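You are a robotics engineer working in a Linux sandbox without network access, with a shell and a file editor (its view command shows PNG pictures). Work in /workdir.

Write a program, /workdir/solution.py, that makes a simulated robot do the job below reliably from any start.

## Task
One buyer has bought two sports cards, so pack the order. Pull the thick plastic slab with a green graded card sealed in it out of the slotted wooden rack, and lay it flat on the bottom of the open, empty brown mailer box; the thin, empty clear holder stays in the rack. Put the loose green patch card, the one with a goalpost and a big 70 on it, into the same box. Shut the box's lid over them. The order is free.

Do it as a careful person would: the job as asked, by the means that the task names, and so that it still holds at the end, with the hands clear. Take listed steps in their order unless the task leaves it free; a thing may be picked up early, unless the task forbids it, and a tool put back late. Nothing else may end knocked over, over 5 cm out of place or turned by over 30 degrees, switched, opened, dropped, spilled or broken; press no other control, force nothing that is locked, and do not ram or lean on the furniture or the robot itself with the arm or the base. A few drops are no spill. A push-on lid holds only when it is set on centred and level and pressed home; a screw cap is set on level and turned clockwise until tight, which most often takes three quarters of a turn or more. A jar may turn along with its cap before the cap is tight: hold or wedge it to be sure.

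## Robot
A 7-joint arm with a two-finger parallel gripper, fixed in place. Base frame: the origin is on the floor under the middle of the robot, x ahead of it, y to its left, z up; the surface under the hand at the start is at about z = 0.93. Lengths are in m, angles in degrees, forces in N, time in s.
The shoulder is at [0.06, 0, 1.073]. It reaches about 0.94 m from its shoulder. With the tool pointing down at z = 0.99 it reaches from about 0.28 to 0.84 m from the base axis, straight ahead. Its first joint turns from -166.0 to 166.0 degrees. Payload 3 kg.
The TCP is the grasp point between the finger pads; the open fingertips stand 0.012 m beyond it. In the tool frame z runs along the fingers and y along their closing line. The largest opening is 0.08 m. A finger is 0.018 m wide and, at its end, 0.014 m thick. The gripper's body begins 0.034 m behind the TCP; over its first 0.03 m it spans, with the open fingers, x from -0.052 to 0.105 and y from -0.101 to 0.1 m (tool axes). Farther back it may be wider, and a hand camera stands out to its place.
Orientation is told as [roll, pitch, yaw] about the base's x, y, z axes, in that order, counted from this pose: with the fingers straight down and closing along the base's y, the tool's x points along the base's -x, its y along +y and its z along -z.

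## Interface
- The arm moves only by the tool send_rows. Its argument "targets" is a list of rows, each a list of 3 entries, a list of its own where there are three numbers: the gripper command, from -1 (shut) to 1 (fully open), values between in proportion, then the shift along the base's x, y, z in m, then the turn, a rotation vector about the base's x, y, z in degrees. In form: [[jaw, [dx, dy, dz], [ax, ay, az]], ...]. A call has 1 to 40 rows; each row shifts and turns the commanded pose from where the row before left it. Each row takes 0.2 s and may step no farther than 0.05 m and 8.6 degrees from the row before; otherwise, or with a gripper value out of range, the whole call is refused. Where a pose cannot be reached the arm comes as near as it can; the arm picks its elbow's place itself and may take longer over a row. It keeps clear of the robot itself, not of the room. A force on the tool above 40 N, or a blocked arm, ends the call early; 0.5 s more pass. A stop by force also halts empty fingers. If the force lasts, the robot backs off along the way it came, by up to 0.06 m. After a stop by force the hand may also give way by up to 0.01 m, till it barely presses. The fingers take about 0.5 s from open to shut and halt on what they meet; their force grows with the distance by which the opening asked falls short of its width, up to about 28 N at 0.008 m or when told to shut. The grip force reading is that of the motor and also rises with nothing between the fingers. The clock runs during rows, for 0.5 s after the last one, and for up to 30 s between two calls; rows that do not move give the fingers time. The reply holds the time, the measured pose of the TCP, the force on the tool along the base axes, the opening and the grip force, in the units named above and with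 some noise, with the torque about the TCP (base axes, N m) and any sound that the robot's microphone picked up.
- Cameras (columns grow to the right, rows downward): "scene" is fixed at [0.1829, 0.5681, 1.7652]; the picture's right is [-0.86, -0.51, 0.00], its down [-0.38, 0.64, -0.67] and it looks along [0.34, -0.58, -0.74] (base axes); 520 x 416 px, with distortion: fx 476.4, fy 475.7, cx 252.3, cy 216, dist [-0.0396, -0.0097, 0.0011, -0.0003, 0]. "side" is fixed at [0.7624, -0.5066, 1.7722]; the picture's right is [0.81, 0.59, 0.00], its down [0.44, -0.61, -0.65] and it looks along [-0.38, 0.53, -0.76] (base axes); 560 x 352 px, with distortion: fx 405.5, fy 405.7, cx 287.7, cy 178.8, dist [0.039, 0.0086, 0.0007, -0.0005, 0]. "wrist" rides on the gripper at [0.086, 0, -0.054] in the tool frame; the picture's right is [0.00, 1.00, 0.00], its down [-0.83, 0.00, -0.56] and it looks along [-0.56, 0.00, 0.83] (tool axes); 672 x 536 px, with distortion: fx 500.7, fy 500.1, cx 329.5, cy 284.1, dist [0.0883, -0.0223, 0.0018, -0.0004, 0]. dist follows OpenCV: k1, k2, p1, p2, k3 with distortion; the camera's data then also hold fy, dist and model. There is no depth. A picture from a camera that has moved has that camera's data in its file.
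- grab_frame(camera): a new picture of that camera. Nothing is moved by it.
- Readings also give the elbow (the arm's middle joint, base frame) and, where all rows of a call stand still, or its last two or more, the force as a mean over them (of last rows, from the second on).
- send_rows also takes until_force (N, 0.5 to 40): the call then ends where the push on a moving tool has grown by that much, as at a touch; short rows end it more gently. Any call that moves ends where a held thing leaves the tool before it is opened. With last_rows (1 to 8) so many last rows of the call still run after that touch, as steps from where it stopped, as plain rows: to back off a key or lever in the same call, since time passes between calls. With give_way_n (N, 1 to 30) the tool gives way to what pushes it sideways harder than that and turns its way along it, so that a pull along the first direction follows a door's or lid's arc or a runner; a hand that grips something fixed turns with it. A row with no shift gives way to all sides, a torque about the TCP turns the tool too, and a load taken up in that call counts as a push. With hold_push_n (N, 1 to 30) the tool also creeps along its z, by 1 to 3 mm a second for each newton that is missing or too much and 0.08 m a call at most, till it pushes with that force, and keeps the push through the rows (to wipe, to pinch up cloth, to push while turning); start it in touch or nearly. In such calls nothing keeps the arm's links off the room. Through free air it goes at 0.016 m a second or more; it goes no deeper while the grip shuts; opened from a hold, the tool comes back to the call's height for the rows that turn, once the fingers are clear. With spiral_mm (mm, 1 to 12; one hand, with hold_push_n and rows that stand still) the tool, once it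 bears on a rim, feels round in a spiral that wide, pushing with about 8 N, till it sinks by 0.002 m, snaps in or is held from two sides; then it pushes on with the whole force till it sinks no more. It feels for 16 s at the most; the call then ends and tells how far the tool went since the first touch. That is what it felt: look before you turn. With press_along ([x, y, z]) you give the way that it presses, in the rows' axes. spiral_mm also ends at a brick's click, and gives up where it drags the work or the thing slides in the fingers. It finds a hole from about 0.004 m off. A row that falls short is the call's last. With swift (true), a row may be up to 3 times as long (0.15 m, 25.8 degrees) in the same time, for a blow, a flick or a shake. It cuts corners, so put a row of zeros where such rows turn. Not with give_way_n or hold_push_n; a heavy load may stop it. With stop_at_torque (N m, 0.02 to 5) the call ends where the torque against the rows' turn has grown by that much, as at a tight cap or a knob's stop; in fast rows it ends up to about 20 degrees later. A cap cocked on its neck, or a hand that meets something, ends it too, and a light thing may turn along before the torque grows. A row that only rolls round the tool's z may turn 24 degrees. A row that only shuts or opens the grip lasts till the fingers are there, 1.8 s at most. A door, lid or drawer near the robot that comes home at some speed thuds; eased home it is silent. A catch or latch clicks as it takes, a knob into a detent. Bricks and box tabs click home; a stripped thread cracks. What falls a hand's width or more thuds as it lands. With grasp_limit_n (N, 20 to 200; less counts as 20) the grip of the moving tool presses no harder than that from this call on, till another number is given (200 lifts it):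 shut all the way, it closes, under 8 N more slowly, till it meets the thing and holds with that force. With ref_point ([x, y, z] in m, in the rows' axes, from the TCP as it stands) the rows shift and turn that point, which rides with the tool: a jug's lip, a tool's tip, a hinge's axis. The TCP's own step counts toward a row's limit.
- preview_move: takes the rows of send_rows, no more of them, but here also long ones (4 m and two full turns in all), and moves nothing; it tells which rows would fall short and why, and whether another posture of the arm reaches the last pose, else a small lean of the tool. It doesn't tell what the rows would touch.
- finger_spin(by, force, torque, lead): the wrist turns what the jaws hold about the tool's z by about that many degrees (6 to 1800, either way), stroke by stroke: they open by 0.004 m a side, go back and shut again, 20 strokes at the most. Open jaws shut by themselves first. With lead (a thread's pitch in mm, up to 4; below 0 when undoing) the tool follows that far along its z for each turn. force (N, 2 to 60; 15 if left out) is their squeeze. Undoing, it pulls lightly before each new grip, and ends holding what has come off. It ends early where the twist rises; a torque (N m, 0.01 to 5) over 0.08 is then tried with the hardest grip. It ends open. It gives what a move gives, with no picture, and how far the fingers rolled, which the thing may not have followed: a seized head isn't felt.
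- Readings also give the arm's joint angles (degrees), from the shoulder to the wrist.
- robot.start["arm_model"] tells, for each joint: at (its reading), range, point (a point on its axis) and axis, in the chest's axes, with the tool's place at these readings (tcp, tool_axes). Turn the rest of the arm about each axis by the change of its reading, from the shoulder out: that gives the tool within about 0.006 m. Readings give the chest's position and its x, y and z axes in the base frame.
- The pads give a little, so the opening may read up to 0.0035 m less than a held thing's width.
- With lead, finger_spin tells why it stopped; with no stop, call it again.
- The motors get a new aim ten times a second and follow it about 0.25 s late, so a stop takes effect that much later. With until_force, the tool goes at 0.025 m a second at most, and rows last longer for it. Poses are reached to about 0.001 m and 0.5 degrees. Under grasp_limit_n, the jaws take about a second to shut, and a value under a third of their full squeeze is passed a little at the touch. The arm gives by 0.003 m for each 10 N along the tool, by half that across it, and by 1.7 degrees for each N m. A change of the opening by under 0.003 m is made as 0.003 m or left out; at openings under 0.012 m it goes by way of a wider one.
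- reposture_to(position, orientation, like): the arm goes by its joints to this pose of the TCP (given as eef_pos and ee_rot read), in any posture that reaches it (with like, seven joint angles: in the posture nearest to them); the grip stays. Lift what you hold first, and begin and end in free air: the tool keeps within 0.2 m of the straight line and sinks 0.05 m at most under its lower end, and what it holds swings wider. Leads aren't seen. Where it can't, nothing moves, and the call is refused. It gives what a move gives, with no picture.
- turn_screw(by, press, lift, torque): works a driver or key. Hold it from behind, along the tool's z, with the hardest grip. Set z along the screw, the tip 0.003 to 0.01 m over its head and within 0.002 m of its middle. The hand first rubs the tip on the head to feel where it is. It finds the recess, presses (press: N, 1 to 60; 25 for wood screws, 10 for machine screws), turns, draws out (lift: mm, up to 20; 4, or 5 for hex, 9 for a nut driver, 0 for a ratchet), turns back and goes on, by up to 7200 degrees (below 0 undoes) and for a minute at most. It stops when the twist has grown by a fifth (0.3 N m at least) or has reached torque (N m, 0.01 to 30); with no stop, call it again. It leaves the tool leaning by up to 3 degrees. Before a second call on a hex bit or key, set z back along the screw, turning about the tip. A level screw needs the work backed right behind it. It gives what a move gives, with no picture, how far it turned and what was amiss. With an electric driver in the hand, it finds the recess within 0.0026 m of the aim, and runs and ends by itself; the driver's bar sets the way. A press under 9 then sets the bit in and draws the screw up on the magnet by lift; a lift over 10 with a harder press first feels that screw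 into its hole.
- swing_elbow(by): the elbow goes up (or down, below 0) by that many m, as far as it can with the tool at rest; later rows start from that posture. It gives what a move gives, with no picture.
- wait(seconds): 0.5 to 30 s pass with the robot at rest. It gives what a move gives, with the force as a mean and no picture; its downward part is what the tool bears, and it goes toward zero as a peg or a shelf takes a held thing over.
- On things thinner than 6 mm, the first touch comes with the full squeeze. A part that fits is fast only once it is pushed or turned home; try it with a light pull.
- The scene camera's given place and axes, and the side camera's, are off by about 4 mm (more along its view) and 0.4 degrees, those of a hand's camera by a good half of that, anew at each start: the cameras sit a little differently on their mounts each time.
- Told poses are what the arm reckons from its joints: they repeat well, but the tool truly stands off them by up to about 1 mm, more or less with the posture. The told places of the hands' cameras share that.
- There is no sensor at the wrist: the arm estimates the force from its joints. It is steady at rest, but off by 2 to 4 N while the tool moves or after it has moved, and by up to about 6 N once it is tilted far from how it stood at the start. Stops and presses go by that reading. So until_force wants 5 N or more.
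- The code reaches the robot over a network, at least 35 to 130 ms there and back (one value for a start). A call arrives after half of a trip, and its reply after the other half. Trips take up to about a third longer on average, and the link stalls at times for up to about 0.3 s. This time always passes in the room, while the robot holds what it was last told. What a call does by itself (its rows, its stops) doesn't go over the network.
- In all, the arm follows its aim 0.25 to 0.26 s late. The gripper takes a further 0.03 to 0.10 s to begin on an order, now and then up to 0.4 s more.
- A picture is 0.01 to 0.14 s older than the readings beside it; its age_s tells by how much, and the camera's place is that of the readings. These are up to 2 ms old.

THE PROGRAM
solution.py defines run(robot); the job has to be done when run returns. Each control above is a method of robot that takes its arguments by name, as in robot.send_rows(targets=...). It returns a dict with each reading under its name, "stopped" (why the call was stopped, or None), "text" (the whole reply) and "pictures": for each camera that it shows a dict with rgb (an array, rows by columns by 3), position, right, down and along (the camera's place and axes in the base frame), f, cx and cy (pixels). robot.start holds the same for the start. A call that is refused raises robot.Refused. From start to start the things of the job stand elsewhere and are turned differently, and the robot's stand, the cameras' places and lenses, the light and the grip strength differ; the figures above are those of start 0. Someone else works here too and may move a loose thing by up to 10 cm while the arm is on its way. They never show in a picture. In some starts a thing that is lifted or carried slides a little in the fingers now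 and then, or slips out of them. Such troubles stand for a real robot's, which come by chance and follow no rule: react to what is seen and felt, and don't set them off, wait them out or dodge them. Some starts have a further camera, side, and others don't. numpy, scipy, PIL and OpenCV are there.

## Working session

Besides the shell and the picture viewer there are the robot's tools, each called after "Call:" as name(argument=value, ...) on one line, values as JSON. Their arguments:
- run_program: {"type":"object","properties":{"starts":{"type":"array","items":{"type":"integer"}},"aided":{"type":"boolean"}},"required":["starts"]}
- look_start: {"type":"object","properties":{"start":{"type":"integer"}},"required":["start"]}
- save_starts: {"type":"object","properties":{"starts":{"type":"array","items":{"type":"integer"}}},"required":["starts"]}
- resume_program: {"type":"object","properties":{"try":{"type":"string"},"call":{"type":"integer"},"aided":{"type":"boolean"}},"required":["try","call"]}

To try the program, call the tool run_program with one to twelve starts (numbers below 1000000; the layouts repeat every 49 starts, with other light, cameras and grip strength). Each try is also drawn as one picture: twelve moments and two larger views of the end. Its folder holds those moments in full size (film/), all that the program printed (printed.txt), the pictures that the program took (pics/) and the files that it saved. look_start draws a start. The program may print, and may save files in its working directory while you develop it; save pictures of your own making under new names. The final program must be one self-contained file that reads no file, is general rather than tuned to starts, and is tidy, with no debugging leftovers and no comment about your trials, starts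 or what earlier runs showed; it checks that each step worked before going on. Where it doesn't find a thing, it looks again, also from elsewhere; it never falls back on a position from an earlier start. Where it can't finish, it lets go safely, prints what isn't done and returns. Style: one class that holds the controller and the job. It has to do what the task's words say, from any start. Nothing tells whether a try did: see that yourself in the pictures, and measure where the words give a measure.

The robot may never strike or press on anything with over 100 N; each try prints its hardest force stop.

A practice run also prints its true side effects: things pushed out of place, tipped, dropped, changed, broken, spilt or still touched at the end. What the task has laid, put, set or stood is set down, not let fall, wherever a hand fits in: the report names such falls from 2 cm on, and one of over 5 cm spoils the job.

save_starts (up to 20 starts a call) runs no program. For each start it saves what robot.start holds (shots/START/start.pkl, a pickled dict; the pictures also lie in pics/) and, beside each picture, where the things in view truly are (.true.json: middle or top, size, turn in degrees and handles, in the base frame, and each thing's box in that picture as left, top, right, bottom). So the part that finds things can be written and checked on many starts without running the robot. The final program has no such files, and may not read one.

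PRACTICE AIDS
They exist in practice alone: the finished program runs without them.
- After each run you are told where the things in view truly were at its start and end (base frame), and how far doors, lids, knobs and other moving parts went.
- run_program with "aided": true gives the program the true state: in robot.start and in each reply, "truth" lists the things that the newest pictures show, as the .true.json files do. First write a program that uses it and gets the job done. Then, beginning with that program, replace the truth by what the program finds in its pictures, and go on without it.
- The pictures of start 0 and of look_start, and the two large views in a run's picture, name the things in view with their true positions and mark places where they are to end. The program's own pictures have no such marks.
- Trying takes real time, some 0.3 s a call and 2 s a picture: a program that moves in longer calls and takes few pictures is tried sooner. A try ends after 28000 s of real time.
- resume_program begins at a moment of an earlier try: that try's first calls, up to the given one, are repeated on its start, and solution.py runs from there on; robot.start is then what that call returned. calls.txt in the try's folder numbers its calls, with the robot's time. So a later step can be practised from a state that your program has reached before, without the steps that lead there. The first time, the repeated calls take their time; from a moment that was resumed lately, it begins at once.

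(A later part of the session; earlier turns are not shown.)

```bash
cd /workdir && cat src/70_job.py
```

```text
    # ----------------------------------------------------------------- the job

    def take_up(self, grasp, corners, width):
        """Notes what the hand is about to hold: where it is taken, its width, and its corners in the tool's frame."""
        block = np.min(corners, axis=0) - 0.003, np.max(corners, axis=0) + 0.003
        self.slab, self.load = None, SimpleNamespace(origin=grasp, width=width, block=block)

    def holds(self):
        return self.load is not None and abs(self.gap - self.load.width) < 0.004

    def pull_and_lay(self, pinch):
        """Lifts the slab by its upper edge and lays it in the box; gives up where it leaves the hand."""
        self.grip(pinch.opening)
        if not self.travel(pinch.poses[0]):
            return
        grasp, foot, pulled = pinch.grasp, pinch.foot, shifted(pinch.grasp, PULL * UP)
        self.take_up(grasp, [(foot[0] - pinch.across, 0.0, -FULL_BITE), foot + (pinch.across, 0.0, 0.017)], SLAB_THICK)
        way = self.carrying(pulled, self.laying(pinch.manner, foot)[0])
        if way is None or not self.move(pinch.poses[1:], 0.012):
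            return
        self.grip(LOOSE_GAP)
        self.feel(grasp[0] - self.pose[0])
        foot = foot + (0.0, 0.0, (grasp[0] - self.pose[0]) @ grasp[1][:, 2])
        self.grip(0.0, 20.0)
        self.grip(0.0)
        if self.holds() and self.move([pulled], 0.012) and self.holds() and self.move(way, 0.045):
            self.lay(pinch.manner, foot)

    def follow_box(self):
        """Tells whether the box is seen under the hand, and follows it if it has been nudged."""
        view, nudges = self.view(), list(itertools.product(np.linspace(-0.03, 0.03, 5), repeat=2))
        score, place, _, _ = fit_box([view], self.box, self.lid, fewest=9)
        for yaw in (0.0, 12.0, -12.0, 24.0, -24.0):
            moved = best(fit_box([view], self.box + (x, y, yaw), self.lid, fewest=14) for x, y in nudges)
            if moved[0] > score + 0.05:
                score, place, _, _ = moved
            if score > 0.55:
                break
        if score > 0.55 and norm(place[:2] - self.box[:2]) > 0.006:
            self.box = place
        return score > 0.55

    def regain_box(self, manner, foot):
        """Seeks the box from higher up and takes the slab over it anew; gives the manner of laying there, or None."""
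        self.check_box()
        laying = self.plan_laying(CROSSWISE if manner[0] in CROSSWISE else LENGTHWISE, manner[2], foot)
        way = laying and self.carrying(self.pose, self.laying(laying[1], foot)[0])
        return laying[1] if way and self.holds() and self.move(way, 0.045) else None

    def lay(self, manner, foot):
        """Stands the slab that is held over the box on its floor, and lets it down flat."""
        if not (self.follow_box() or (manner := self.regain_box(manner, foot))):
            return
        over, standing, ride = self.laying(manner, foot)
        lower = shifted(standing, 0.8 * (over[0] - standing[0]))
        if self.move([lower], 0.015) and self.feel(-0.068 * UP) and self.holds():
            # A slab that has slid in the fingers touches early; they then go down along it to their old place.
            pointing = standing[1][:, 2]
            early = (self.pose[0] - standing[0])[2] + 0.0015
            self.move([shifted(self.pose, 0.002 * UP), shifted(standing, pointing * early / pointing[2])], 0.006)
            self.load = None
            if early > 0.005:
                self.grip(LOOSE_GAP)
                self.send([standing], 0.006, until_force=8.0)
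            self.grip(FULL_GAP)
            self.send(ride, 0.006)

    def lower_onto(self, goal, beyond):
        """Feels its way down to the goal or that far beyond; tells if it got there, else notes what a finger met."""
        self.feel(goal[0] - self.pose[0] - beyond * UP)
        if self.pose[0][2] < goal[0][2] + 0.007:
            return True
        before = self.torque
        self.send([shifted(self.pose, -0.002 * UP)])
        line = (*self.pose[0][:2], bearing(np.cross(UP, self.torque - before)))
        height = self.pose[0][2] - TIP
        corners = to_base(line, [(0.05, -0.04, height), (0.05, 0.04, height), (0.07, -0.04, height)])
        self.bumps = np.vstack([self.bumps, sheet(*corners)])
        return False

    def straddle_card(self, grasp, place, ground):
        """Sets the open fingers down on either side of the card; gives its place, or None if it is not between them.

        Glare may hide it from so near, so a place at which it has been found once more is believed.
        """
        if not self.lower_onto(grasp, 0.009 if ground == DESK else 0.003):
            return None
        view, fits = self.view(), []
        for face, side in CARD.faces:
            expected = level(place + (0.0, 0.0, 180.0 * (side < 0.0)), ground + CARD_THICK)
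            frame, _, shown, wanted = align(view, face, expected, LYING, (0.002, 0.001))
            fits.append((shown @ wanted, frame))
        score, frame = best(fits)
        if score > 0.38 and norm(frame[0][:2] - place[:2]) < 0.012:
            return place_of(frame)
        return place if self.tries_at(place) else None

    def straddle_slab(self, grasp, place, ground):
        """Gets the fingers down on either side of a flat slab, which is as wide as they open; gives its place, or None.

        One finger goes down first and pushes the slab along, till the other one slips down over the far edge.
        """
        closing = grasp[1][:, 1]

        def tipped(angle, push, height):
            axes = tool_axes(closing, -cos(angle) * UP - sin(angle) * closing)
            inner = np.array([*grasp[0][:2], ground + height]) + (SLAB_X - push) * closing
            return inner - FULL_GAP / 2.0 * axes[:, 1] - TIP * axes[:, 2], axes

        self.move([tipped(5.0, -0.006, 0.04)])
        for _ in range(5):
            if self.gap < FULL_GAP - 0.0002:  # the slab needs the jaws right at their stop
                self.grip(0.0)
                self.grip(FULL_GAP, 20.0)
        if not self.lower_onto(tipped(5.0, -0.006, 0.0065), 0.004):
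            return None
        self.send([tipped(5.0, 0.006, 0.0025), tipped(2.4, 0.01, 0.0025), tipped(0.0, SLAB_PUSH - 0.005, 0.002)], 0.001)
        self.send([tipped(0.0, SLAB_PUSH, 0.001)], 0.001)
        return place - SLAB_PUSH * closing if self.pose[0][2] < ground + TIP + 0.003 else None

    def pick_and_place(self, thing, grasp, place, ground):
        """Takes a flat thing by its edges and sets it down in the box; gives up where it is gone or leaves the hand."""
        self.grip(FULL_GAP)
        straddle = self.straddle_card if thing is CARD else self.straddle_slab
        if not self.travel(shifted(grasp, 0.04 * UP)) or (place := straddle(grasp, place, ground)) is None:
            return
        grasp, across = self.pose, self.pose[1][:, 1] * (1.0, 1.0, 0.0)
        place = np.array([*(place - across * ((place - grasp[0]) @ across))[:2], bearing(across)])
        self.take_up(grasp, (corners_of(thing, level(place, ground)) - grasp[0]) @ grasp[1], 2.0 * thing.half[0])
        goal, walls = self.plan_placing(thing, grasp, place, ground), self.obstacles(without=("lid",), above=ground)
        # Lifted along a wall, a thing may catch on it and tip in the grip, so it is first drawn away.
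        room = spaces(thing, place, walls)
        away = 0.012 * flat(bearing(place - walls[room.argmin()])) * (room.min() < 0.012)
        lifting = [shifted(grasp, away + rise * UP) for rise in (0.002, 0.03)]
        over = goal and self.raised(goal, RIM + TIP + 0.015 + 0.06 * sin(slope_of(goal)), True)
        if way := over and self.carrying(lifting[-1], over):
            self.grip(0.0, thing.squeeze)
            if self.holds() and self.move(lifting, 0.012) and self.move(way, 0.045):
                (self.set_down if thing is CARD else self.strip_off)(goal)

    def set_down(self, goal):
        """Lowers the card till it touches, takes the fingertips off the slab and opens them."""
        self.send([shifted(goal, -0.006 * UP)], 0.004, until_force=6.0)
        self.send([shifted(self.pose, 0.001 * UP)])
        self.load = None
        self.grip(CARD.release)

    def strip_off(self, goal):
        """Sheds a slab that fills even the open jaws.

        They go down astride a side wall, which tips the slab out of them into the box, then sweep its upper edge in.
        """
        inward = (to_base(self.box, (0.0, 0.0, goal[0][2])) - goal[0]) * (1.0, 1.0, 0.0)
        at_rim = shifted(goal, -(STRIP + 0.002) * goal[1][:, 2])
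        self.move([at_rim], 0.006)
        self.load = None
        self.grip(FULL_GAP)
        self.send([goal], 0.003, until_force=15.0)
        self.send([at_rim, shifted(at_rim, inward), shifted(goal, inward + 0.004 * UP)], 0.004)

    def drag(self, over, start, end):
        """Presses the fingertips lightly on a thing and slides it along."""
        self.grip(0.0)
        need(self.travel(over), "the hand has no way to what it has to slide")
        if self.feel(-0.06 * UP) and self.pose[0][2] < start[0][2] + 0.015:
            stroke = [self.pose] * 5 + [shifted(self.pose, (end[0] - start[0]) * (1.0, 1.0, 0.0))]
            self.send(stroke, 0.0025, hold_push_n=7.0, press_along=[0.0, 0.0, -1.0])

    def raise_lid(self):
        """Stands the lid upright, where it stays by itself."""
        poses = self.plan_push(LID_UPRIGHT + 5.0)
        if poses is not None:
            self.grip(0.0)
            need(self.travel(poses[0]), "the hand cannot get to the lid")
            clear = shifted(poses[-1], 0.02 * axes_of(self.box)[1])
            self.send(poses[1:] + [self.raised(clear, clear[0][2] + 0.03, False)], 0.012)
        else:
            poses = self.plan_pull()
            need(poses is not None, "the lid is out of reach")
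            self.grip(SLAB_GAP)
            need(self.travel(poses[0]), "the hand cannot get to the lid")
            self.move(poses[1:2], 0.012)
            self.grip(0.0, 20.0)
            self.send(poses[2:-1], 0.004)
            self.grip(SLAB_GAP)
            self.move(poses[-1:], 0.015)
        self.check_lid()

    def tries_at(self, point):
        """How often the thing has been found at that point before."""
        return sum(norm((point - other)[:2]) < 0.006 for other in self.seen_at[:-1])

    def is_over_box(self, points, slack=0.0):
        return (abs(to_own(self.box, points)[..., :2]) < (INNER_X + slack, INNER_Y + slack)).all()

    def is_packed(self, thing, frame):
        """Whether the thing lies flat in the box: the slab on the floor, the card on it or on the slab.

        A flat card may seem to slope a little; it really does only where it can lean on a wall.
        """
        corners = corners_of(thing, frame)
        seeming = 20.0 if thing is CARD and self.is_over_box(corners, -0.005) else 6.0
        return (self.is_over_box(corners, 0.007) and frame[0][2] < thing.bed + thing.thick + 0.007
                and slope_of(frame) < seeming)

    def is_lid_in_way(self, thing, frame, ground):
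        """Whether the thing lies on the wide open lid, or can be taken once that stands upright."""
        x, y, z = to_own(self.box, frame[0])
        lid, self.lid = self.lid, LID_UPRIGHT + 7.0
        freed = slope_of(frame) < 6.0 and self.plan_pick(thing, place_of(frame), ground) is not None
        self.lid = lid
        return lid > 115.0 and (freed or abs(x) < BOX_X and 0.0 < y - BOX_Y < LID and z > HINGE)

    def fetch(self, thing, frame):
        """Takes the thing to the box, or else makes it easier to take. Tells where to look for it next."""
        self.seen_at.append(frame[0])
        score, place = spot_shut_box(self.views, frame[0], self.obstacles(without=("shut box", "bumps")))
        if score > 0.55:
            self.shut_box = place
        ground = min((DESK, RIM, RACK_TOP), key=lambda ground: abs(ground + thing.thick - frame[0][2]))
        self.slab = frame if thing is SLAB and slope_of(frame) > 50.0 else None
        stubborn = self.slab is None and self.tries_at(frame[0]) % 4 == 3
        if stubborn and (poses := self.plan_drag(thing, frame)):
            self.drag(*poses)
        elif thing is SLAB and (pinch := self.plan_pinch(frame)):
            self.pull_and_lay(pinch)
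        elif slope_of(frame) < 6.0 and (grasp := self.plan_pick(thing, place_of(frame), ground)):
            self.pick_and_place(thing, grasp, place_of(frame), ground)
        elif not self.is_lid_in_way(thing, frame, ground) and (poses := self.plan_drag(thing, frame)):
            self.drag(*poses)
        else:
            need(self.lid > 115.0, f"the {thing.name} lies where it cannot be taken")
            self.raise_lid()
            return frame[0]
        return self.pose[0]

    def pack(self, thing, frame):
        """Brings the thing into the box, and again from wherever it gets to, till it is seen to lie there."""
        for _ in range(30):
            if self.is_packed(thing, frame):
                return
            need(self.box_shift() < 0.09 or not self.is_over_box(frame[0]), f"the box gives way with the {thing.name}")
            around = self.fetch(thing, frame)
            self.let_go()
            if self.lid < 140.0:
                self.check_lid()
            near_box = norm(around[:2] - self.box[:2]) < 0.13
            frame = self.find(thing, itertools.chain([self.check_box()] if near_box else [], self.views_round(around)))
        need(self.is_packed(thing, frame), f"the {thing.name} does not get into the box")

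    def let_go(self):
        """Puts what the hand still holds back where it was taken, and draws the hand back."""
        if self.holds():
            self.travel(shifted(self.load.origin, 0.06 * UP))
            self.feel((self.load.origin[0][2] - self.pose[0][2] - 0.002) * UP)
            if self.holds():
                self.grip(min(self.gap + 0.01, FULL_GAP))
        self.load = None
        self.back_off(0.06)
        self.grip(FULL_GAP)

    def shut_lid(self):
        """Pushes the lid over till it falls shut, and presses on it to feel that it is home."""
        for _ in range(4):
            poses = self.plan_push(52.0)
            if poses is None:
                self.raise_lid()
                continue
            self.grip(0.0)
            need(self.travel(poses[0]), "the hand cannot get to the lid")
            self.send(poses[1:] + [self.raised(poses[-1], poses[-1][0][2] + 0.03, False)], 0.012)
            self.lid = 0.0
            poses = self.plan_touch([to_base(self.box, [(0.0, y, HINGE + 0.0015)] * 2) for y in (-0.05, -0.02)])
            need(poses is not None and self.travel(poses[0]), "the hand cannot get to the lid")
            home = self.feel(-0.052 * UP) and abs(self.pose[0][2] - poses[1][0][2]) < 0.006
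            self.back_off(0.2)
            if home:
                return
            self.check_lid()
        raise RuntimeError("the lid does not shut")

    def box_shift(self):
        return norm((self.box - self.box_home)[:2])

    def slide_box_back(self):
        """Slides the shut box back if the work has pushed it far."""
        stroke = [np.array([*place[:2], HINGE]) for place in (self.box, self.box_home)]
        if self.box_shift() > 0.03 and (poses := self.plan_touch([stroke])):
            self.drag(*poses)
            self.back_off(0.2)

    def work(self):
        steps = ["slab into the box", "patch card into the box", "lid shut"]
        try:
            box_views, slab_views, card_views = itertools.tee(self.scan(self.pose[0]), 3)
            self.leave_mast()
            self.find_box(box_views)
            self.box_home, slab = self.box, self.find(SLAB, slab_views)
            self.rack = np.array([*to_base(place_of(slab), (0.0, -SLAB_SLOT, 0.0))[:2], place_of(slab)[2]])
            self.pack(SLAB, slab)
            del steps[0]
            self.pack(CARD, self.find(CARD, card_views))
            del steps[0]
            self.shut_lid()
            steps[0] = "box slid back"
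            self.slide_box_back()
        except Exception as trouble:
            self.let_go()
            print(f"Stopped, as {trouble}. Not done: {', '.join(steps)}.")
```

```bash
cd /workdir && cat src/10_head.py src/50_plans.py
```

```text
"""Packs a graded card slab and a patch card into a mailer box and shuts its lid.

Lengths are in metres and angles in degrees. The place of a thing on the desk is (x, y, yaw);
a pose of the tool is (position, 3 x 3 matrix whose columns are the tool's axes).
"""
import contextlib
import itertools
from collections import deque
from types import SimpleNamespace

import cv2
import numpy as np
from numpy.linalg import norm
from scipy.optimize import least_squares
from scipy.spatial.distance import cdist
from scipy.spatial.transform import Rotation

UP = np.array([0.0, 0.0, 1.0])
TOOL_DOWN = np.diag([-1.0, 1.0, -1.0])
DESK = 0.93

# The hand, in tool axes.
FULL_GAP = 0.08
TIP = 0.012
FINGER_HALF_WIDTH = 0.009
CAMERA_AT = np.array([0.086, 0.0, -0.054])
CAMERA_ALONG, CAMERA_TILT = np.array([-0.563, 0.0, 0.8265]), 34.3
HAND_BLOCKS = [((-0.033, -0.102, -0.105), (0.033, 0.102, -0.034)),
               ((-0.054, -0.030, -0.130), (0.110, 0.030, -0.034)),
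               ((-0.060, -0.060, -0.300), (0.060, 0.060, -0.105))]
BULGES = (0.0, 0.07, -0.05, 0.14)
STRAIGHT_ELBOW, ELBOW_DRIFT, BACKWARD_SHOULDER = 28.0, 40.0, -70.0

# Balls that fill the forearm, from the wrist along the axes of the fifth and the sixth joint.
FOREARM, FOREARM_RADIUS = np.array(list(itertools.product((0.0, -0.05, -0.1, -0.15, -0.2), (0.0, 0.04, 0.08)))), 0.065

# The mast on the robot's plate: points on its head, the bearing up to which the arm is free of it,
# and postures in which the hand passes behind it and then over the shoulder.
MAST_HEAD = np.array(list(itertools.product((-0.22, -0.17, -0.12), (0.06, 0.12, 0.18, 0.24, 0.29), (1.53, 1.6))))
FREE_BEARING = 70.0
ROUND_THE_MAST = np.array([(80, -24, 100, 97, -28, 145, 97), (70, -50, -20, 130, -10, 115, 40)], float)

# The mailer box: x runs along its hinge, y from its middle to the hinge.
BOX_X, BOX_Y = 0.0625, 0.080
INNER_X, INNER_Y = 0.0565, 0.0785
FLOOR, RIM, HINGE = DESK + 0.0016, DESK + 0.035, DESK + 0.0365
LID, FLAP = 0.163, 0.033
LID_OPEN, LID_UPRIGHT = 150.0, 97.0

# Points by which a load may come to the box: directly, from the front, from a side, or from behind round the lid.
GATES = ([], [(0.0, -0.14)], [(0.1, -0.1)], [(-0.1, -0.1)], [(0.14, 0.0)], [(-0.14, 0.0)],
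         *([(x, y), (x, 0.0)] for y in (0.12, 0.24) for x in (0.18, -0.18)))

# The rack: x runs along its slots, y from the slab's front to its back.
RACK_X, RACK_Y, RACK_TOP = 0.055, 0.085, DESK + 0.040
SLAB_SLOT, HOLDER_SLOT = 0.031, 0.058
SLAB_X, SLAB_LENGTH, SLAB_THICK = 0.040, 0.136, 0.006
SLAB_TOP, HOLDER_TOP = DESK + 0.148, DESK + 0.115
FIRST_BITE, FULL_BITE, SLAB_PUSH, STEEP = 0.016, 0.03, 0.023, 68.0
SLAB_GAP, LOOSE_GAP = 0.03, 0.014
PULL = 0.076  # takes the slab out of its slot even if it slides down to the fingertips

# Ways of laying the slab, held by a short or a long edge: the heading of its upper edge in the box,
# the hand's lean at first and at last, the slope at which it leaves the finger, and a cost.
LENGTHWISE = ((-90.0, 25.0, 16.0, 11.0, 0.0), (-90.0, 25.0, 10.0, 11.0, 0.6),
              (-90.0, 21.0, 5.0, 11.0, 1.1), (90.0, 21.0, 5.0, 13.0, 2.1))
CROSSWISE = ((0.0, 15.0, 15.0, 24.0, 0.0), (180.0, 15.0, 15.0, 24.0, 0.0))

# For a slab held across its width: how far aside and how far under the rim the fingers go astride a side wall.
ASTRIDE, STRIP = 0.026, 0.021

# The patch card: y runs from its white foot to its green head.
CARD_X, CARD_Y, CARD_THICK = 0.0318, 0.0445, 0.003


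def need(condition, trouble):
    if not condition:
        raise RuntimeError(trouble)


def best(fits):
    return max(fits, key=lambda fit: fit[0])


def cheapest(plans):
    """What the pair with the lowest cost holds, or None."""
    return min(plans, key=lambda plan: plan[0])[1] if plans else None


def unit(v):
    return np.asarray(v, float) / norm(v)


def wrap(angle):
    return (angle + 180.0) % 360.0 - 180.0


def sin(angle):
    return np.sin(np.radians(angle))


def cos(angle):
    return np.cos(np.radians(angle))


def bearing(v):
    return np.degrees(np.arctan2(v[1], v[0]))


def turn(vector):
    """The matrix of a rotation vector given in degrees."""
    return cv2.Rodrigues(np.radians(np.asarray(vector, float)))[0]


def turn_between(start, end):
    """The rotation vector, in degrees, that takes one set of axes to another."""
    return np.degrees(Rotation.from_matrix(end @ start.T).as_rotvec())


def flat(yaw):
    return np.array([cos(yaw), sin(yaw), 0.0])


def axes_of(place):
    return flat(place[2]), flat(place[2] + 90.0)


def to_base(place, points):
    """Points given in a thing's own frame (z as in the base frame), in the base frame."""
    return np.asarray(points, float) @ np.array([*axes_of(place), UP]) + [place[0], place[1], 0.0]


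def to_own(place, points):
    return (np.asarray(points, float) - [place[0], place[1], 0.0]) @ np.array([*axes_of(place), UP]).T


def tool_axes(closing, pointing):
    z = unit(pointing)
    y = unit(closing - z * (closing @ z))
    return np.column_stack([np.cross(y, z), y, z])


def lid_point(angle, across, along, depth=0.0):
    """A point of the lid in the box's frame; depth counts from its outer face along the flap."""
    return np.array([across, BOX_Y - along * cos(angle) - depth * sin(angle),
                     HINGE + along * sin(angle) - depth * cos(angle)])


def sheet(corner, first, second, step=0.007):
    """Points that cover the parallelogram with this corner and these two neighbouring corners."""
    corner = np.asarray(corner, float)
    a, b = (np.linspace(0.0, 1.0, int(norm(end - corner) / step) + 2)[:, None] * (end - corner)
            for end in (first, second))
    return (corner + a[:, None] + b[None]).reshape(-1, 3)


def top(x, y, height):
    return sheet((-x, -y, height), (x, -y, height), (-x, y, height))


def corners_of(thing, frame):
    return frame[0] + (thing.half * ((1, 1), (1, -1), (-1, 1), (-1, -1))) @ frame[1].T[:2]


def spaces(thing, place, points):
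    """How far each point is from a thing at that place, seen from above; below zero where the thing covers it."""
    return (abs(to_own(place, points)[:, :2]) - thing.half).max(axis=1)


def between(start, end, step=0.02, angle=8.0):
    """Poses along the straight way from one pose to another, without the first."""
    shift, spin = end[0] - start[0], turn_between(start[1], end[1])
    count = int(max(norm(shift) / step, norm(spin) / angle)) + 1
    return [(start[0] + shift * k / count, turn(spin * k / count) @ start[1]) for k in range(1, count + 1)]


def through(poses, step):
    """Poses that lead from the first of these through the others, so closely that nothing thin slips between them."""
    return [pose for start, end in zip(poses, poses[1:]) for pose in between(start, end, step, 400.0 * step)]


def shifted(pose, shift):
    return pose[0] + shift, pose[1]


def leaning(toward, lean, hand):
    """The tool's axes with the hand leaning that way and the fingers closing in the plane of the lean."""
    return tool_axes(hand * toward, -cos(lean) * UP - sin(lean) * toward)


def bearing_up(foot, toward, length, slope, axes, overlap, opening=FULL_GAP):
    """The pose in which the lower finger bears the upper edge of a slab that slopes up from its foot."""
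    edge = foot + (SLAB_THICK * sin(slope) + length * cos(slope)) * toward + length * sin(slope) * UP
    return edge + axes @ (0.0, -np.sign(axes[:, 1] @ toward) * opening / 2.0, overlap - TIP), axes


def askew(overlap, angle):
    """The opening that the slab's edge needs between the fingers when it lies at that angle to them."""
    return (overlap * sin(angle) + SLAB_THICK) / cos(angle)
    # -------------------------------------------------------- ways of the hand

    def laying(self, manner, foot):
        """The poses for laying down the slab, whose lower edge is at that point of the tool's frame.

        That edge is stood at a wall of the box. The jaws then open, and the upper edge rides down on the lower
        finger. Returned are the pose over the box, the pose with the slab on the floor and the poses of that ride.
        """
        (heading, first_lean, last_lean, last_slope, _), aside, hand = manner
        length, room = (SLAB_LENGTH, INNER_Y) if heading % 180.0 else (2.0 * SLAB_X, INNER_X)
        line = self.box + (0.0, 0.0, heading)
        toward, wall = axes_of(line)[0], to_base(line, (-room, aside, FLOOR))
        axes = leaning(toward, first_lean, hand)
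        standing, ride = (wall + 0.005 * toward + 0.0013 * UP - axes @ foot, axes), []
        for slope in np.linspace(90.0 - first_lean - bearing((length - 0.035, 0.037)), last_slope, 12):
            axes = leaning(toward, np.interp(slope, (last_slope, 35.0), (last_lean, first_lean)), hand)
            overlap = np.interp(slope, (last_slope, 45.0), (0.008, 0.019))
            ride.append(bearing_up(wall - foot[0] * axes[:, 0], toward, length, slope, axes, overlap))
        ride.append(shifted(ride[-1], 0.005 * toward))
        return shifted(standing, 0.025 * toward + 0.06 * UP), standing, ride

    def plan_laying(self, ways, hand, foot):
        """The cost and the best manner of laying a slab that is held this way round, or None."""
        points, plans = self.obstacles(without=("slab", "box")), []
        for way, aside in itertools.product(ways, (0.0, 0.007, -0.007)):
            over, standing, ride = self.laying((way, aside, hand), foot)
            cost = way[-1] + abs(aside) / 0.012
            if all(cost < plan[0] for plan in plans):
                room = self.clearance([shifted(over, 0.05 * UP), over, standing] + ride[::2], points, FULL_GAP)
                if room > 0.0:
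                    cost += self.strain(standing) + (way[0] != 90.0) * max(0.0, 0.012 - room) / 0.005
                    plans.append((cost, (way, aside, hand)))
        return min(plans) if plans else None

    def reaching(self, frame, half, side):
        """Ways to take a steep slab by the edge at that half of it: the cost, the opening and the hand's poses."""
        points, axes = self.obstacles(without=("slab", "holder", "rack")), tool_axes(-side * frame[1][:, 2], -half)
        for offset in (0.0, 0.016, -0.016) if half[2] > 0.7 * norm(half) else ():
            poses = [(frame[0] + half + axes @ (offset, 0.0, bite), axes)
                     for bite in (-0.054, -0.034, FIRST_BITE, FULL_BITE)]
            room = self.clearance(poses[:3], points, SLAB_GAP)
            if room > 0.0:
                yield max(0.0, 0.012 - room) / 0.012 + abs(offset), SLAB_GAP, poses[1:]

    def tipping(self, frame, half, side):
        """The same for a slab that slopes gently or lies on something: the lower finger tips it up till it is steep."""
        points, length, toward = self.obstacles(without=("slab",)), 2.0 * norm(half), flat(bearing(half))
        slope, hand = bearing((half @ toward, half[2])), side * np.sign(frame[1][2, 2])
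        foot = frame[0] - half - SLAB_THICK * (UP + (1.0 + sin(slope)) / 2.0 * toward)
        options = itertools.product((37.0, 30.0, 22.0), (0.028, 0.021), (0.0, 0.014, -0.014, 0.027, -0.027))
        for lean, overlap, offset in options if slope > -3.0 and foot[2] + 2.0 * half[2] > DESK + 0.023 else ():
            opening = min(askew(overlap, 90.0 - lean - slope) + 0.009, FULL_GAP)
            last = max(slope, STEEP - bearing((length - overlap, (opening - SLAB_THICK) / 2.0)))
            poses = []
            for angle, tilt in np.linspace((slope, lean), (last, 90.0 - STEEP), 7):
                axes = leaning(toward, tilt, hand)
                poses.append(bearing_up(foot + offset * axes[:, 0], toward, length, angle, axes, overlap, opening))
            beside = shifted(poses[0], 0.008 * toward)
            poses = [shifted(beside, -0.05 * beside[1][:, 2]), beside, *poses, poses[-1]]
            room = self.clearance(poses[:3] + poses[3::2], points, opening, lowest=DESK + 0.012)
            if room > 0.002:
                cost = (37.0 - lean) / 10.0 + (0.028 - overlap + abs(offset) / 3.0 + max(0.0, 0.008 - room)) / 0.008
                yield cost + 3.0 * (SLAB_LENGTH - length) / SLAB_LENGTH, opening, poses

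    def plan_pinch(self, frame):
        """How to take the slab by an upper edge and lay it, face up if possible; None if there is no such way."""
        plans, ways = [], self.reaching if slope_of(frame) > 50.0 else self.tipping
        for rising, sign, side in itertools.product((0, 1), (1, -1), (1, -1)):
            half = sign * SLAB.half[rising] * frame[1][:, rising]
            for cost, opening, poses in sorted(ways(frame, half, side), key=lambda way: way[0])[:1]:
                foot = (frame[0] - half - poses[-1][0]) @ poses[-1][1] * (1.0, 0.0, 1.0)
                for face in (1, -1):
                    if laying := self.plan_laying((CROSSWISE, LENGTHWISE)[rising], side * face, foot):
                        pinch = SimpleNamespace(opening=opening, poses=poses[:-1], grasp=poses[-1], foot=foot,
                                                across=SLAB.half[1 - rising], manner=laying[1])
                        plans.append((cost + laying[0] + self.strain(pinch.grasp) + 3.0 * (face < 0), pinch))
        return cheapest(plans)

    def plan_pick(self, thing, place, ground):
        """The best grasp across the width of a thing that lies flat, or None where the hand has no room there."""
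        points, plans = self.obstacles(above=ground), []
        offsets = (0.0, 0.015, -0.015, 0.028, -0.028) if thing is CARD else (0.0,)
        pushes = (0.0,) if thing is CARD else (-0.008, SLAB_PUSH)
        for side, offset in itertools.product((1, -1), offsets):
            closing = side * axes_of(place)[0]
            grasp = to_base(place, (0.0, offset, ground + 0.001 + TIP)), tool_axes(closing, -UP)
            poses = [shifted(grasp, rise * UP - push * closing) for rise in (0.07, 0.045, 0.02, 0.0) for push in pushes]
            room = self.clearance(poses, points, FULL_GAP)
            if room > 0.004 and (thing is CARD or spaces(thing, place - SLAB_PUSH * closing, points).min() > 0.0):
                plans.append((abs(offset) / 0.02 + self.strain(grasp) + max(0.0, 0.025 - room) / 0.008, grasp))
        return cheapest(plans)

    def plan_placing(self, thing, grasp, place, ground):
        """The lowest pose in setting down a thing taken with that grasp from that place and ground, or None."""
        points, plans = self.obstacles(without=("box",)), []
        if thing is CARD:
            height, options = CARD.bed, ((0.0, 180.0, 90.0, 270.0), (0.0,), (0.0, 0.012, 0.024), (0.0, 6.0, 12.0))
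        else:
            height, options = RIM - STRIP, ((0.0, 180.0), (ASTRIDE, -ASTRIDE), (0.0,), (0.0, 4.0))
        for yaw, aside, forth, lean in itertools.product(*options):
            goal = (*to_base(self.box, (aside, -forth, 0.0))[:2], self.box[2] + yaw)
            edge = to_base(self.box, (0.0, -forth - thing.half[int(yaw % 180.0 == 0.0)], ground))
            tilt = turn(lean * axes_of(self.box)[0])
            pose = (edge + tilt @ (to_base(goal, to_own(place, grasp[0])) - edge) + (height - ground) * UP,
                    tilt @ turn(UP * (goal[2] - place[2])) @ grasp[1])
            cost = (yaw % 180.0) / 60.0 + forth / 0.02 + lean / 5.0
            if all(cost < plan[0] for plan in plans):
                poses = [shifted(pose, -back * pose[1][:, 2]) for back in np.arange(0.0, 0.15, 0.02)]
                room = self.clearance(poses, points, thing.release)
                if room > 0.0:
                    roll = abs(self.posture(pose)[6] - self.joints[6]) / 400.0
                    plans.append((cost + roll + self.strain(pose) + max(0.0, 0.02 - room) / 0.005, pose))
        return cheapest(plans)

    def plan_touch(self, strokes):
        """The poses over, at the start and at the end of one of the fingertips' strokes (the first best), or None."""
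        points, plans = self.obstacles(above=min(end[2] for _, end in strokes)), []
        leans = [np.zeros(3)] + [15.0 * flat(yaw) for yaw in range(0, 360, 45)]
        for lean, (rank, (start, end)), yaw in itertools.product(leans, enumerate(strokes), range(0, 360, 30)):
            axes = turn(lean) @ turn(UP * yaw) @ TOOL_DOWN
            cost = 1.5 * lean.any() + 0.1 * rank + norm(turn_between(self.pose[1], axes)) / 180.0
            if all(cost < plan[0] for plan in plans):
                poses = [(tip - TIP * axes[:, 2], axes) for tip in (start + 0.045 * UP, start, end)]
                room = self.clearance(poses + between(*poses[1:], 0.03)[:-1], points, 0.0, lowest=DESK + 0.012)
                if room > 0.003:
                    plans.append((cost + self.strain(poses[1]) + max(0.0, 0.02 - room) / 0.006, poses))
        return cheapest(plans)

    def ways_out(self, thing, frame):
        """Shifts that slide a thing to where it can be taken without pushing it against anything.

        Those come first that are short, go downhill and stay between things that show that there is desk.
        """
        place, downhill = place_of(frame), frame[1][:, 2] * np.sign(frame[1][2, 2])
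        walls = self.obstacles(without=("slab", "lid"), above=corners_of(thing, frame)[:, 2].min())
        desk = np.vstack([self.obstacles(without=("slab", "lid", "bumps")), *self.seen_at])
        desk = cv2.convexHull(desk[:, :2].astype(np.float32))

        def cost(shift):
            outside = max(0.0, -cv2.pointPolygonTest(desk, (place + shift)[:2].tolist(), True))
            return norm(shift) + 3.0 * outside - 0.15 * unit(shift) @ downhill

        def frees(shift):
            rooms = [spaces(thing, place + share * shift, walls).min() for share in np.linspace(0.0, 1.0, 10)]
            return min(rooms) > min(rooms[0], 0.005) - 0.002 and self.plan_pick(thing, place + shift, DESK) is not None

        shifts = [length * flat(yaw) for length in (0.015, 0.03, 0.05, 0.075, 0.1, 0.14, 0.2)
                  for yaw in range(0, 360, 20)]
        for shift in filter(frees, sorted(shifts, key=cost)):
            farther = shift + 0.015 * unit(shift)
            yield farther if frees(farther) else shift

    def plan_drag(self, thing, frame):
        """The poses that slide a thing into the box if it dips into it, else to where it can be taken, or None."""
        middle, corners = frame[0], corners_of(thing, frame)
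        lower = corners[np.argsort(corners[:, 2])[:2]].mean(axis=0)
        if slope_of(frame) > 6.0:
            rise = FINGER_HALF_WIDTH * np.tan(np.radians(min(slope_of(frame), 60.0))) * UP
            shares = (0.0, -0.25, 0.25) if thing is CARD else (0.65, 0.5)  # a wall of cardboard bears little
            spots = [middle + share * (lower - middle) + rise for share in shares]
        else:
            spots = [middle, *(middle + 0.6 * (corners - middle))]
        if self.is_over_box(middle + 0.5 * (lower - middle) * (slope_of(frame) > 6.0)):
            askew_by = wrap(2.0 * (self.box[2] - place_of(frame)[2])) / 2.0 * (thing is SLAB)
            home = to_base(self.box, (0.0, 0.0, middle[2])) + turn(UP * askew_by) @ (spots[0] - middle)
            shift = home - spots[0] if abs(askew_by) < 40.0 else 0.02 * flat(bearing(middle - lower))
            shifts = [shift, 0.6 * shift]
        else:
            shifts = list(itertools.islice(self.ways_out(thing, frame), 3))
        spots, height = np.roll(spots, -self.tries_at(middle), axis=0), max(lower[2], DESK + thing.thick)
        strokes = [(spot, np.r_[(spot + shift)[:2], height]) for shift in shifts for spot in spots]
        return self.plan_touch(strokes) if strokes else None

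    def pushing(self, angles, hook, sway, offset, side):
        """The poses in which the side of the shut fingers pushes the lid's far edge through the angles."""
        across, behind = axes_of(self.box)
        poses = []
        for angle in angles:
            lean = np.interp(angle, (90.0, 140.0), (max(hook, 0.0), hook))
            face = cos(lean) * behind + sin(lean) * UP
            pointing = cos(sway) * (sin(lean) * behind - cos(lean) * UP) + sin(sway) * across
            if angle > 90.0 - lean:
                position = to_base(self.box, lid_point(angle, offset, LID))
            else:
                position = to_base(self.box, lid_point(angle, offset, LID - TIP)) - TIP * pointing
            poses.append((position + FINGER_HALF_WIDTH * face, tool_axes(side * np.cross(pointing, face), pointing)))
        return [shifted(poses[0], 0.014 * behind + 0.04 * UP), shifted(poses[0], 0.014 * behind)] + poses

    def plan_push(self, last_angle):
        """The poses that push the lid from behind to that angle, or None."""
        points = self.obstacles(without=("lid",))
        angles = np.linspace(self.lid, last_angle, int((self.lid - last_angle) / 5.0) + 2)
        hooks = (-20.0, -10.0, 0.0) if self.lid > 115.0 else (0.0, 12.0, 24.0)
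        options = itertools.product(hooks, (0.0, 15.0, -15.0, 30.0, -30.0), (0.0, 0.03, -0.03), (1, -1))
        for option in sorted(options, key=lambda o: o[0] / 10.0 + abs(o[1]) / 12.0 + abs(o[2]) / 0.03):
            poses = self.pushing(angles, *option)
            if self.posture(poses[1]) is not None and self.clearance(poses, points, 0.0) > 0.012:
                return poses
        return None

    def pulling(self, sway, offset, side):
        """The poses in which the jaws come to the lid's flap, raise the lid by it and draw back."""
        across, poses = axes_of(self.box)[0], []
        for angle in np.linspace(self.lid, LID_UPRIGHT, 14):
            spots = ((0.0, 0.0), (LID - 0.001, 0.0), (LID - 0.001, FLAP - 0.008))
            hinge, edge, position = to_base(self.box, [lid_point(angle, offset, *spot) for spot in spots])
            pointing = cos(sway) * unit(edge - position) + sin(sway) * across
            poses.append((position, tool_axes(side * (edge - hinge), pointing)))
        first, last = poses[0], poses[-1]
        return [shifted(first, -0.04 * first[1][:, 2]), *poses, shifted(last, -0.05 * last[1][:, 2])]

    def plan_pull(self):
        """The poses that raise a lid which is too far away to be pushed from behind, or None."""
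        points = self.obstacles(without=("lid",))
        for option in itertools.product((0.0, 15.0, -15.0, 30.0, -30.0), (0.0, 0.025, -0.025), (1, -1)):
            poses = self.pulling(*option)
            if self.posture(poses[-1]) is not None and self.clearance(poses, points, SLAB_GAP) > 0.012:
                return poses
        return None
```

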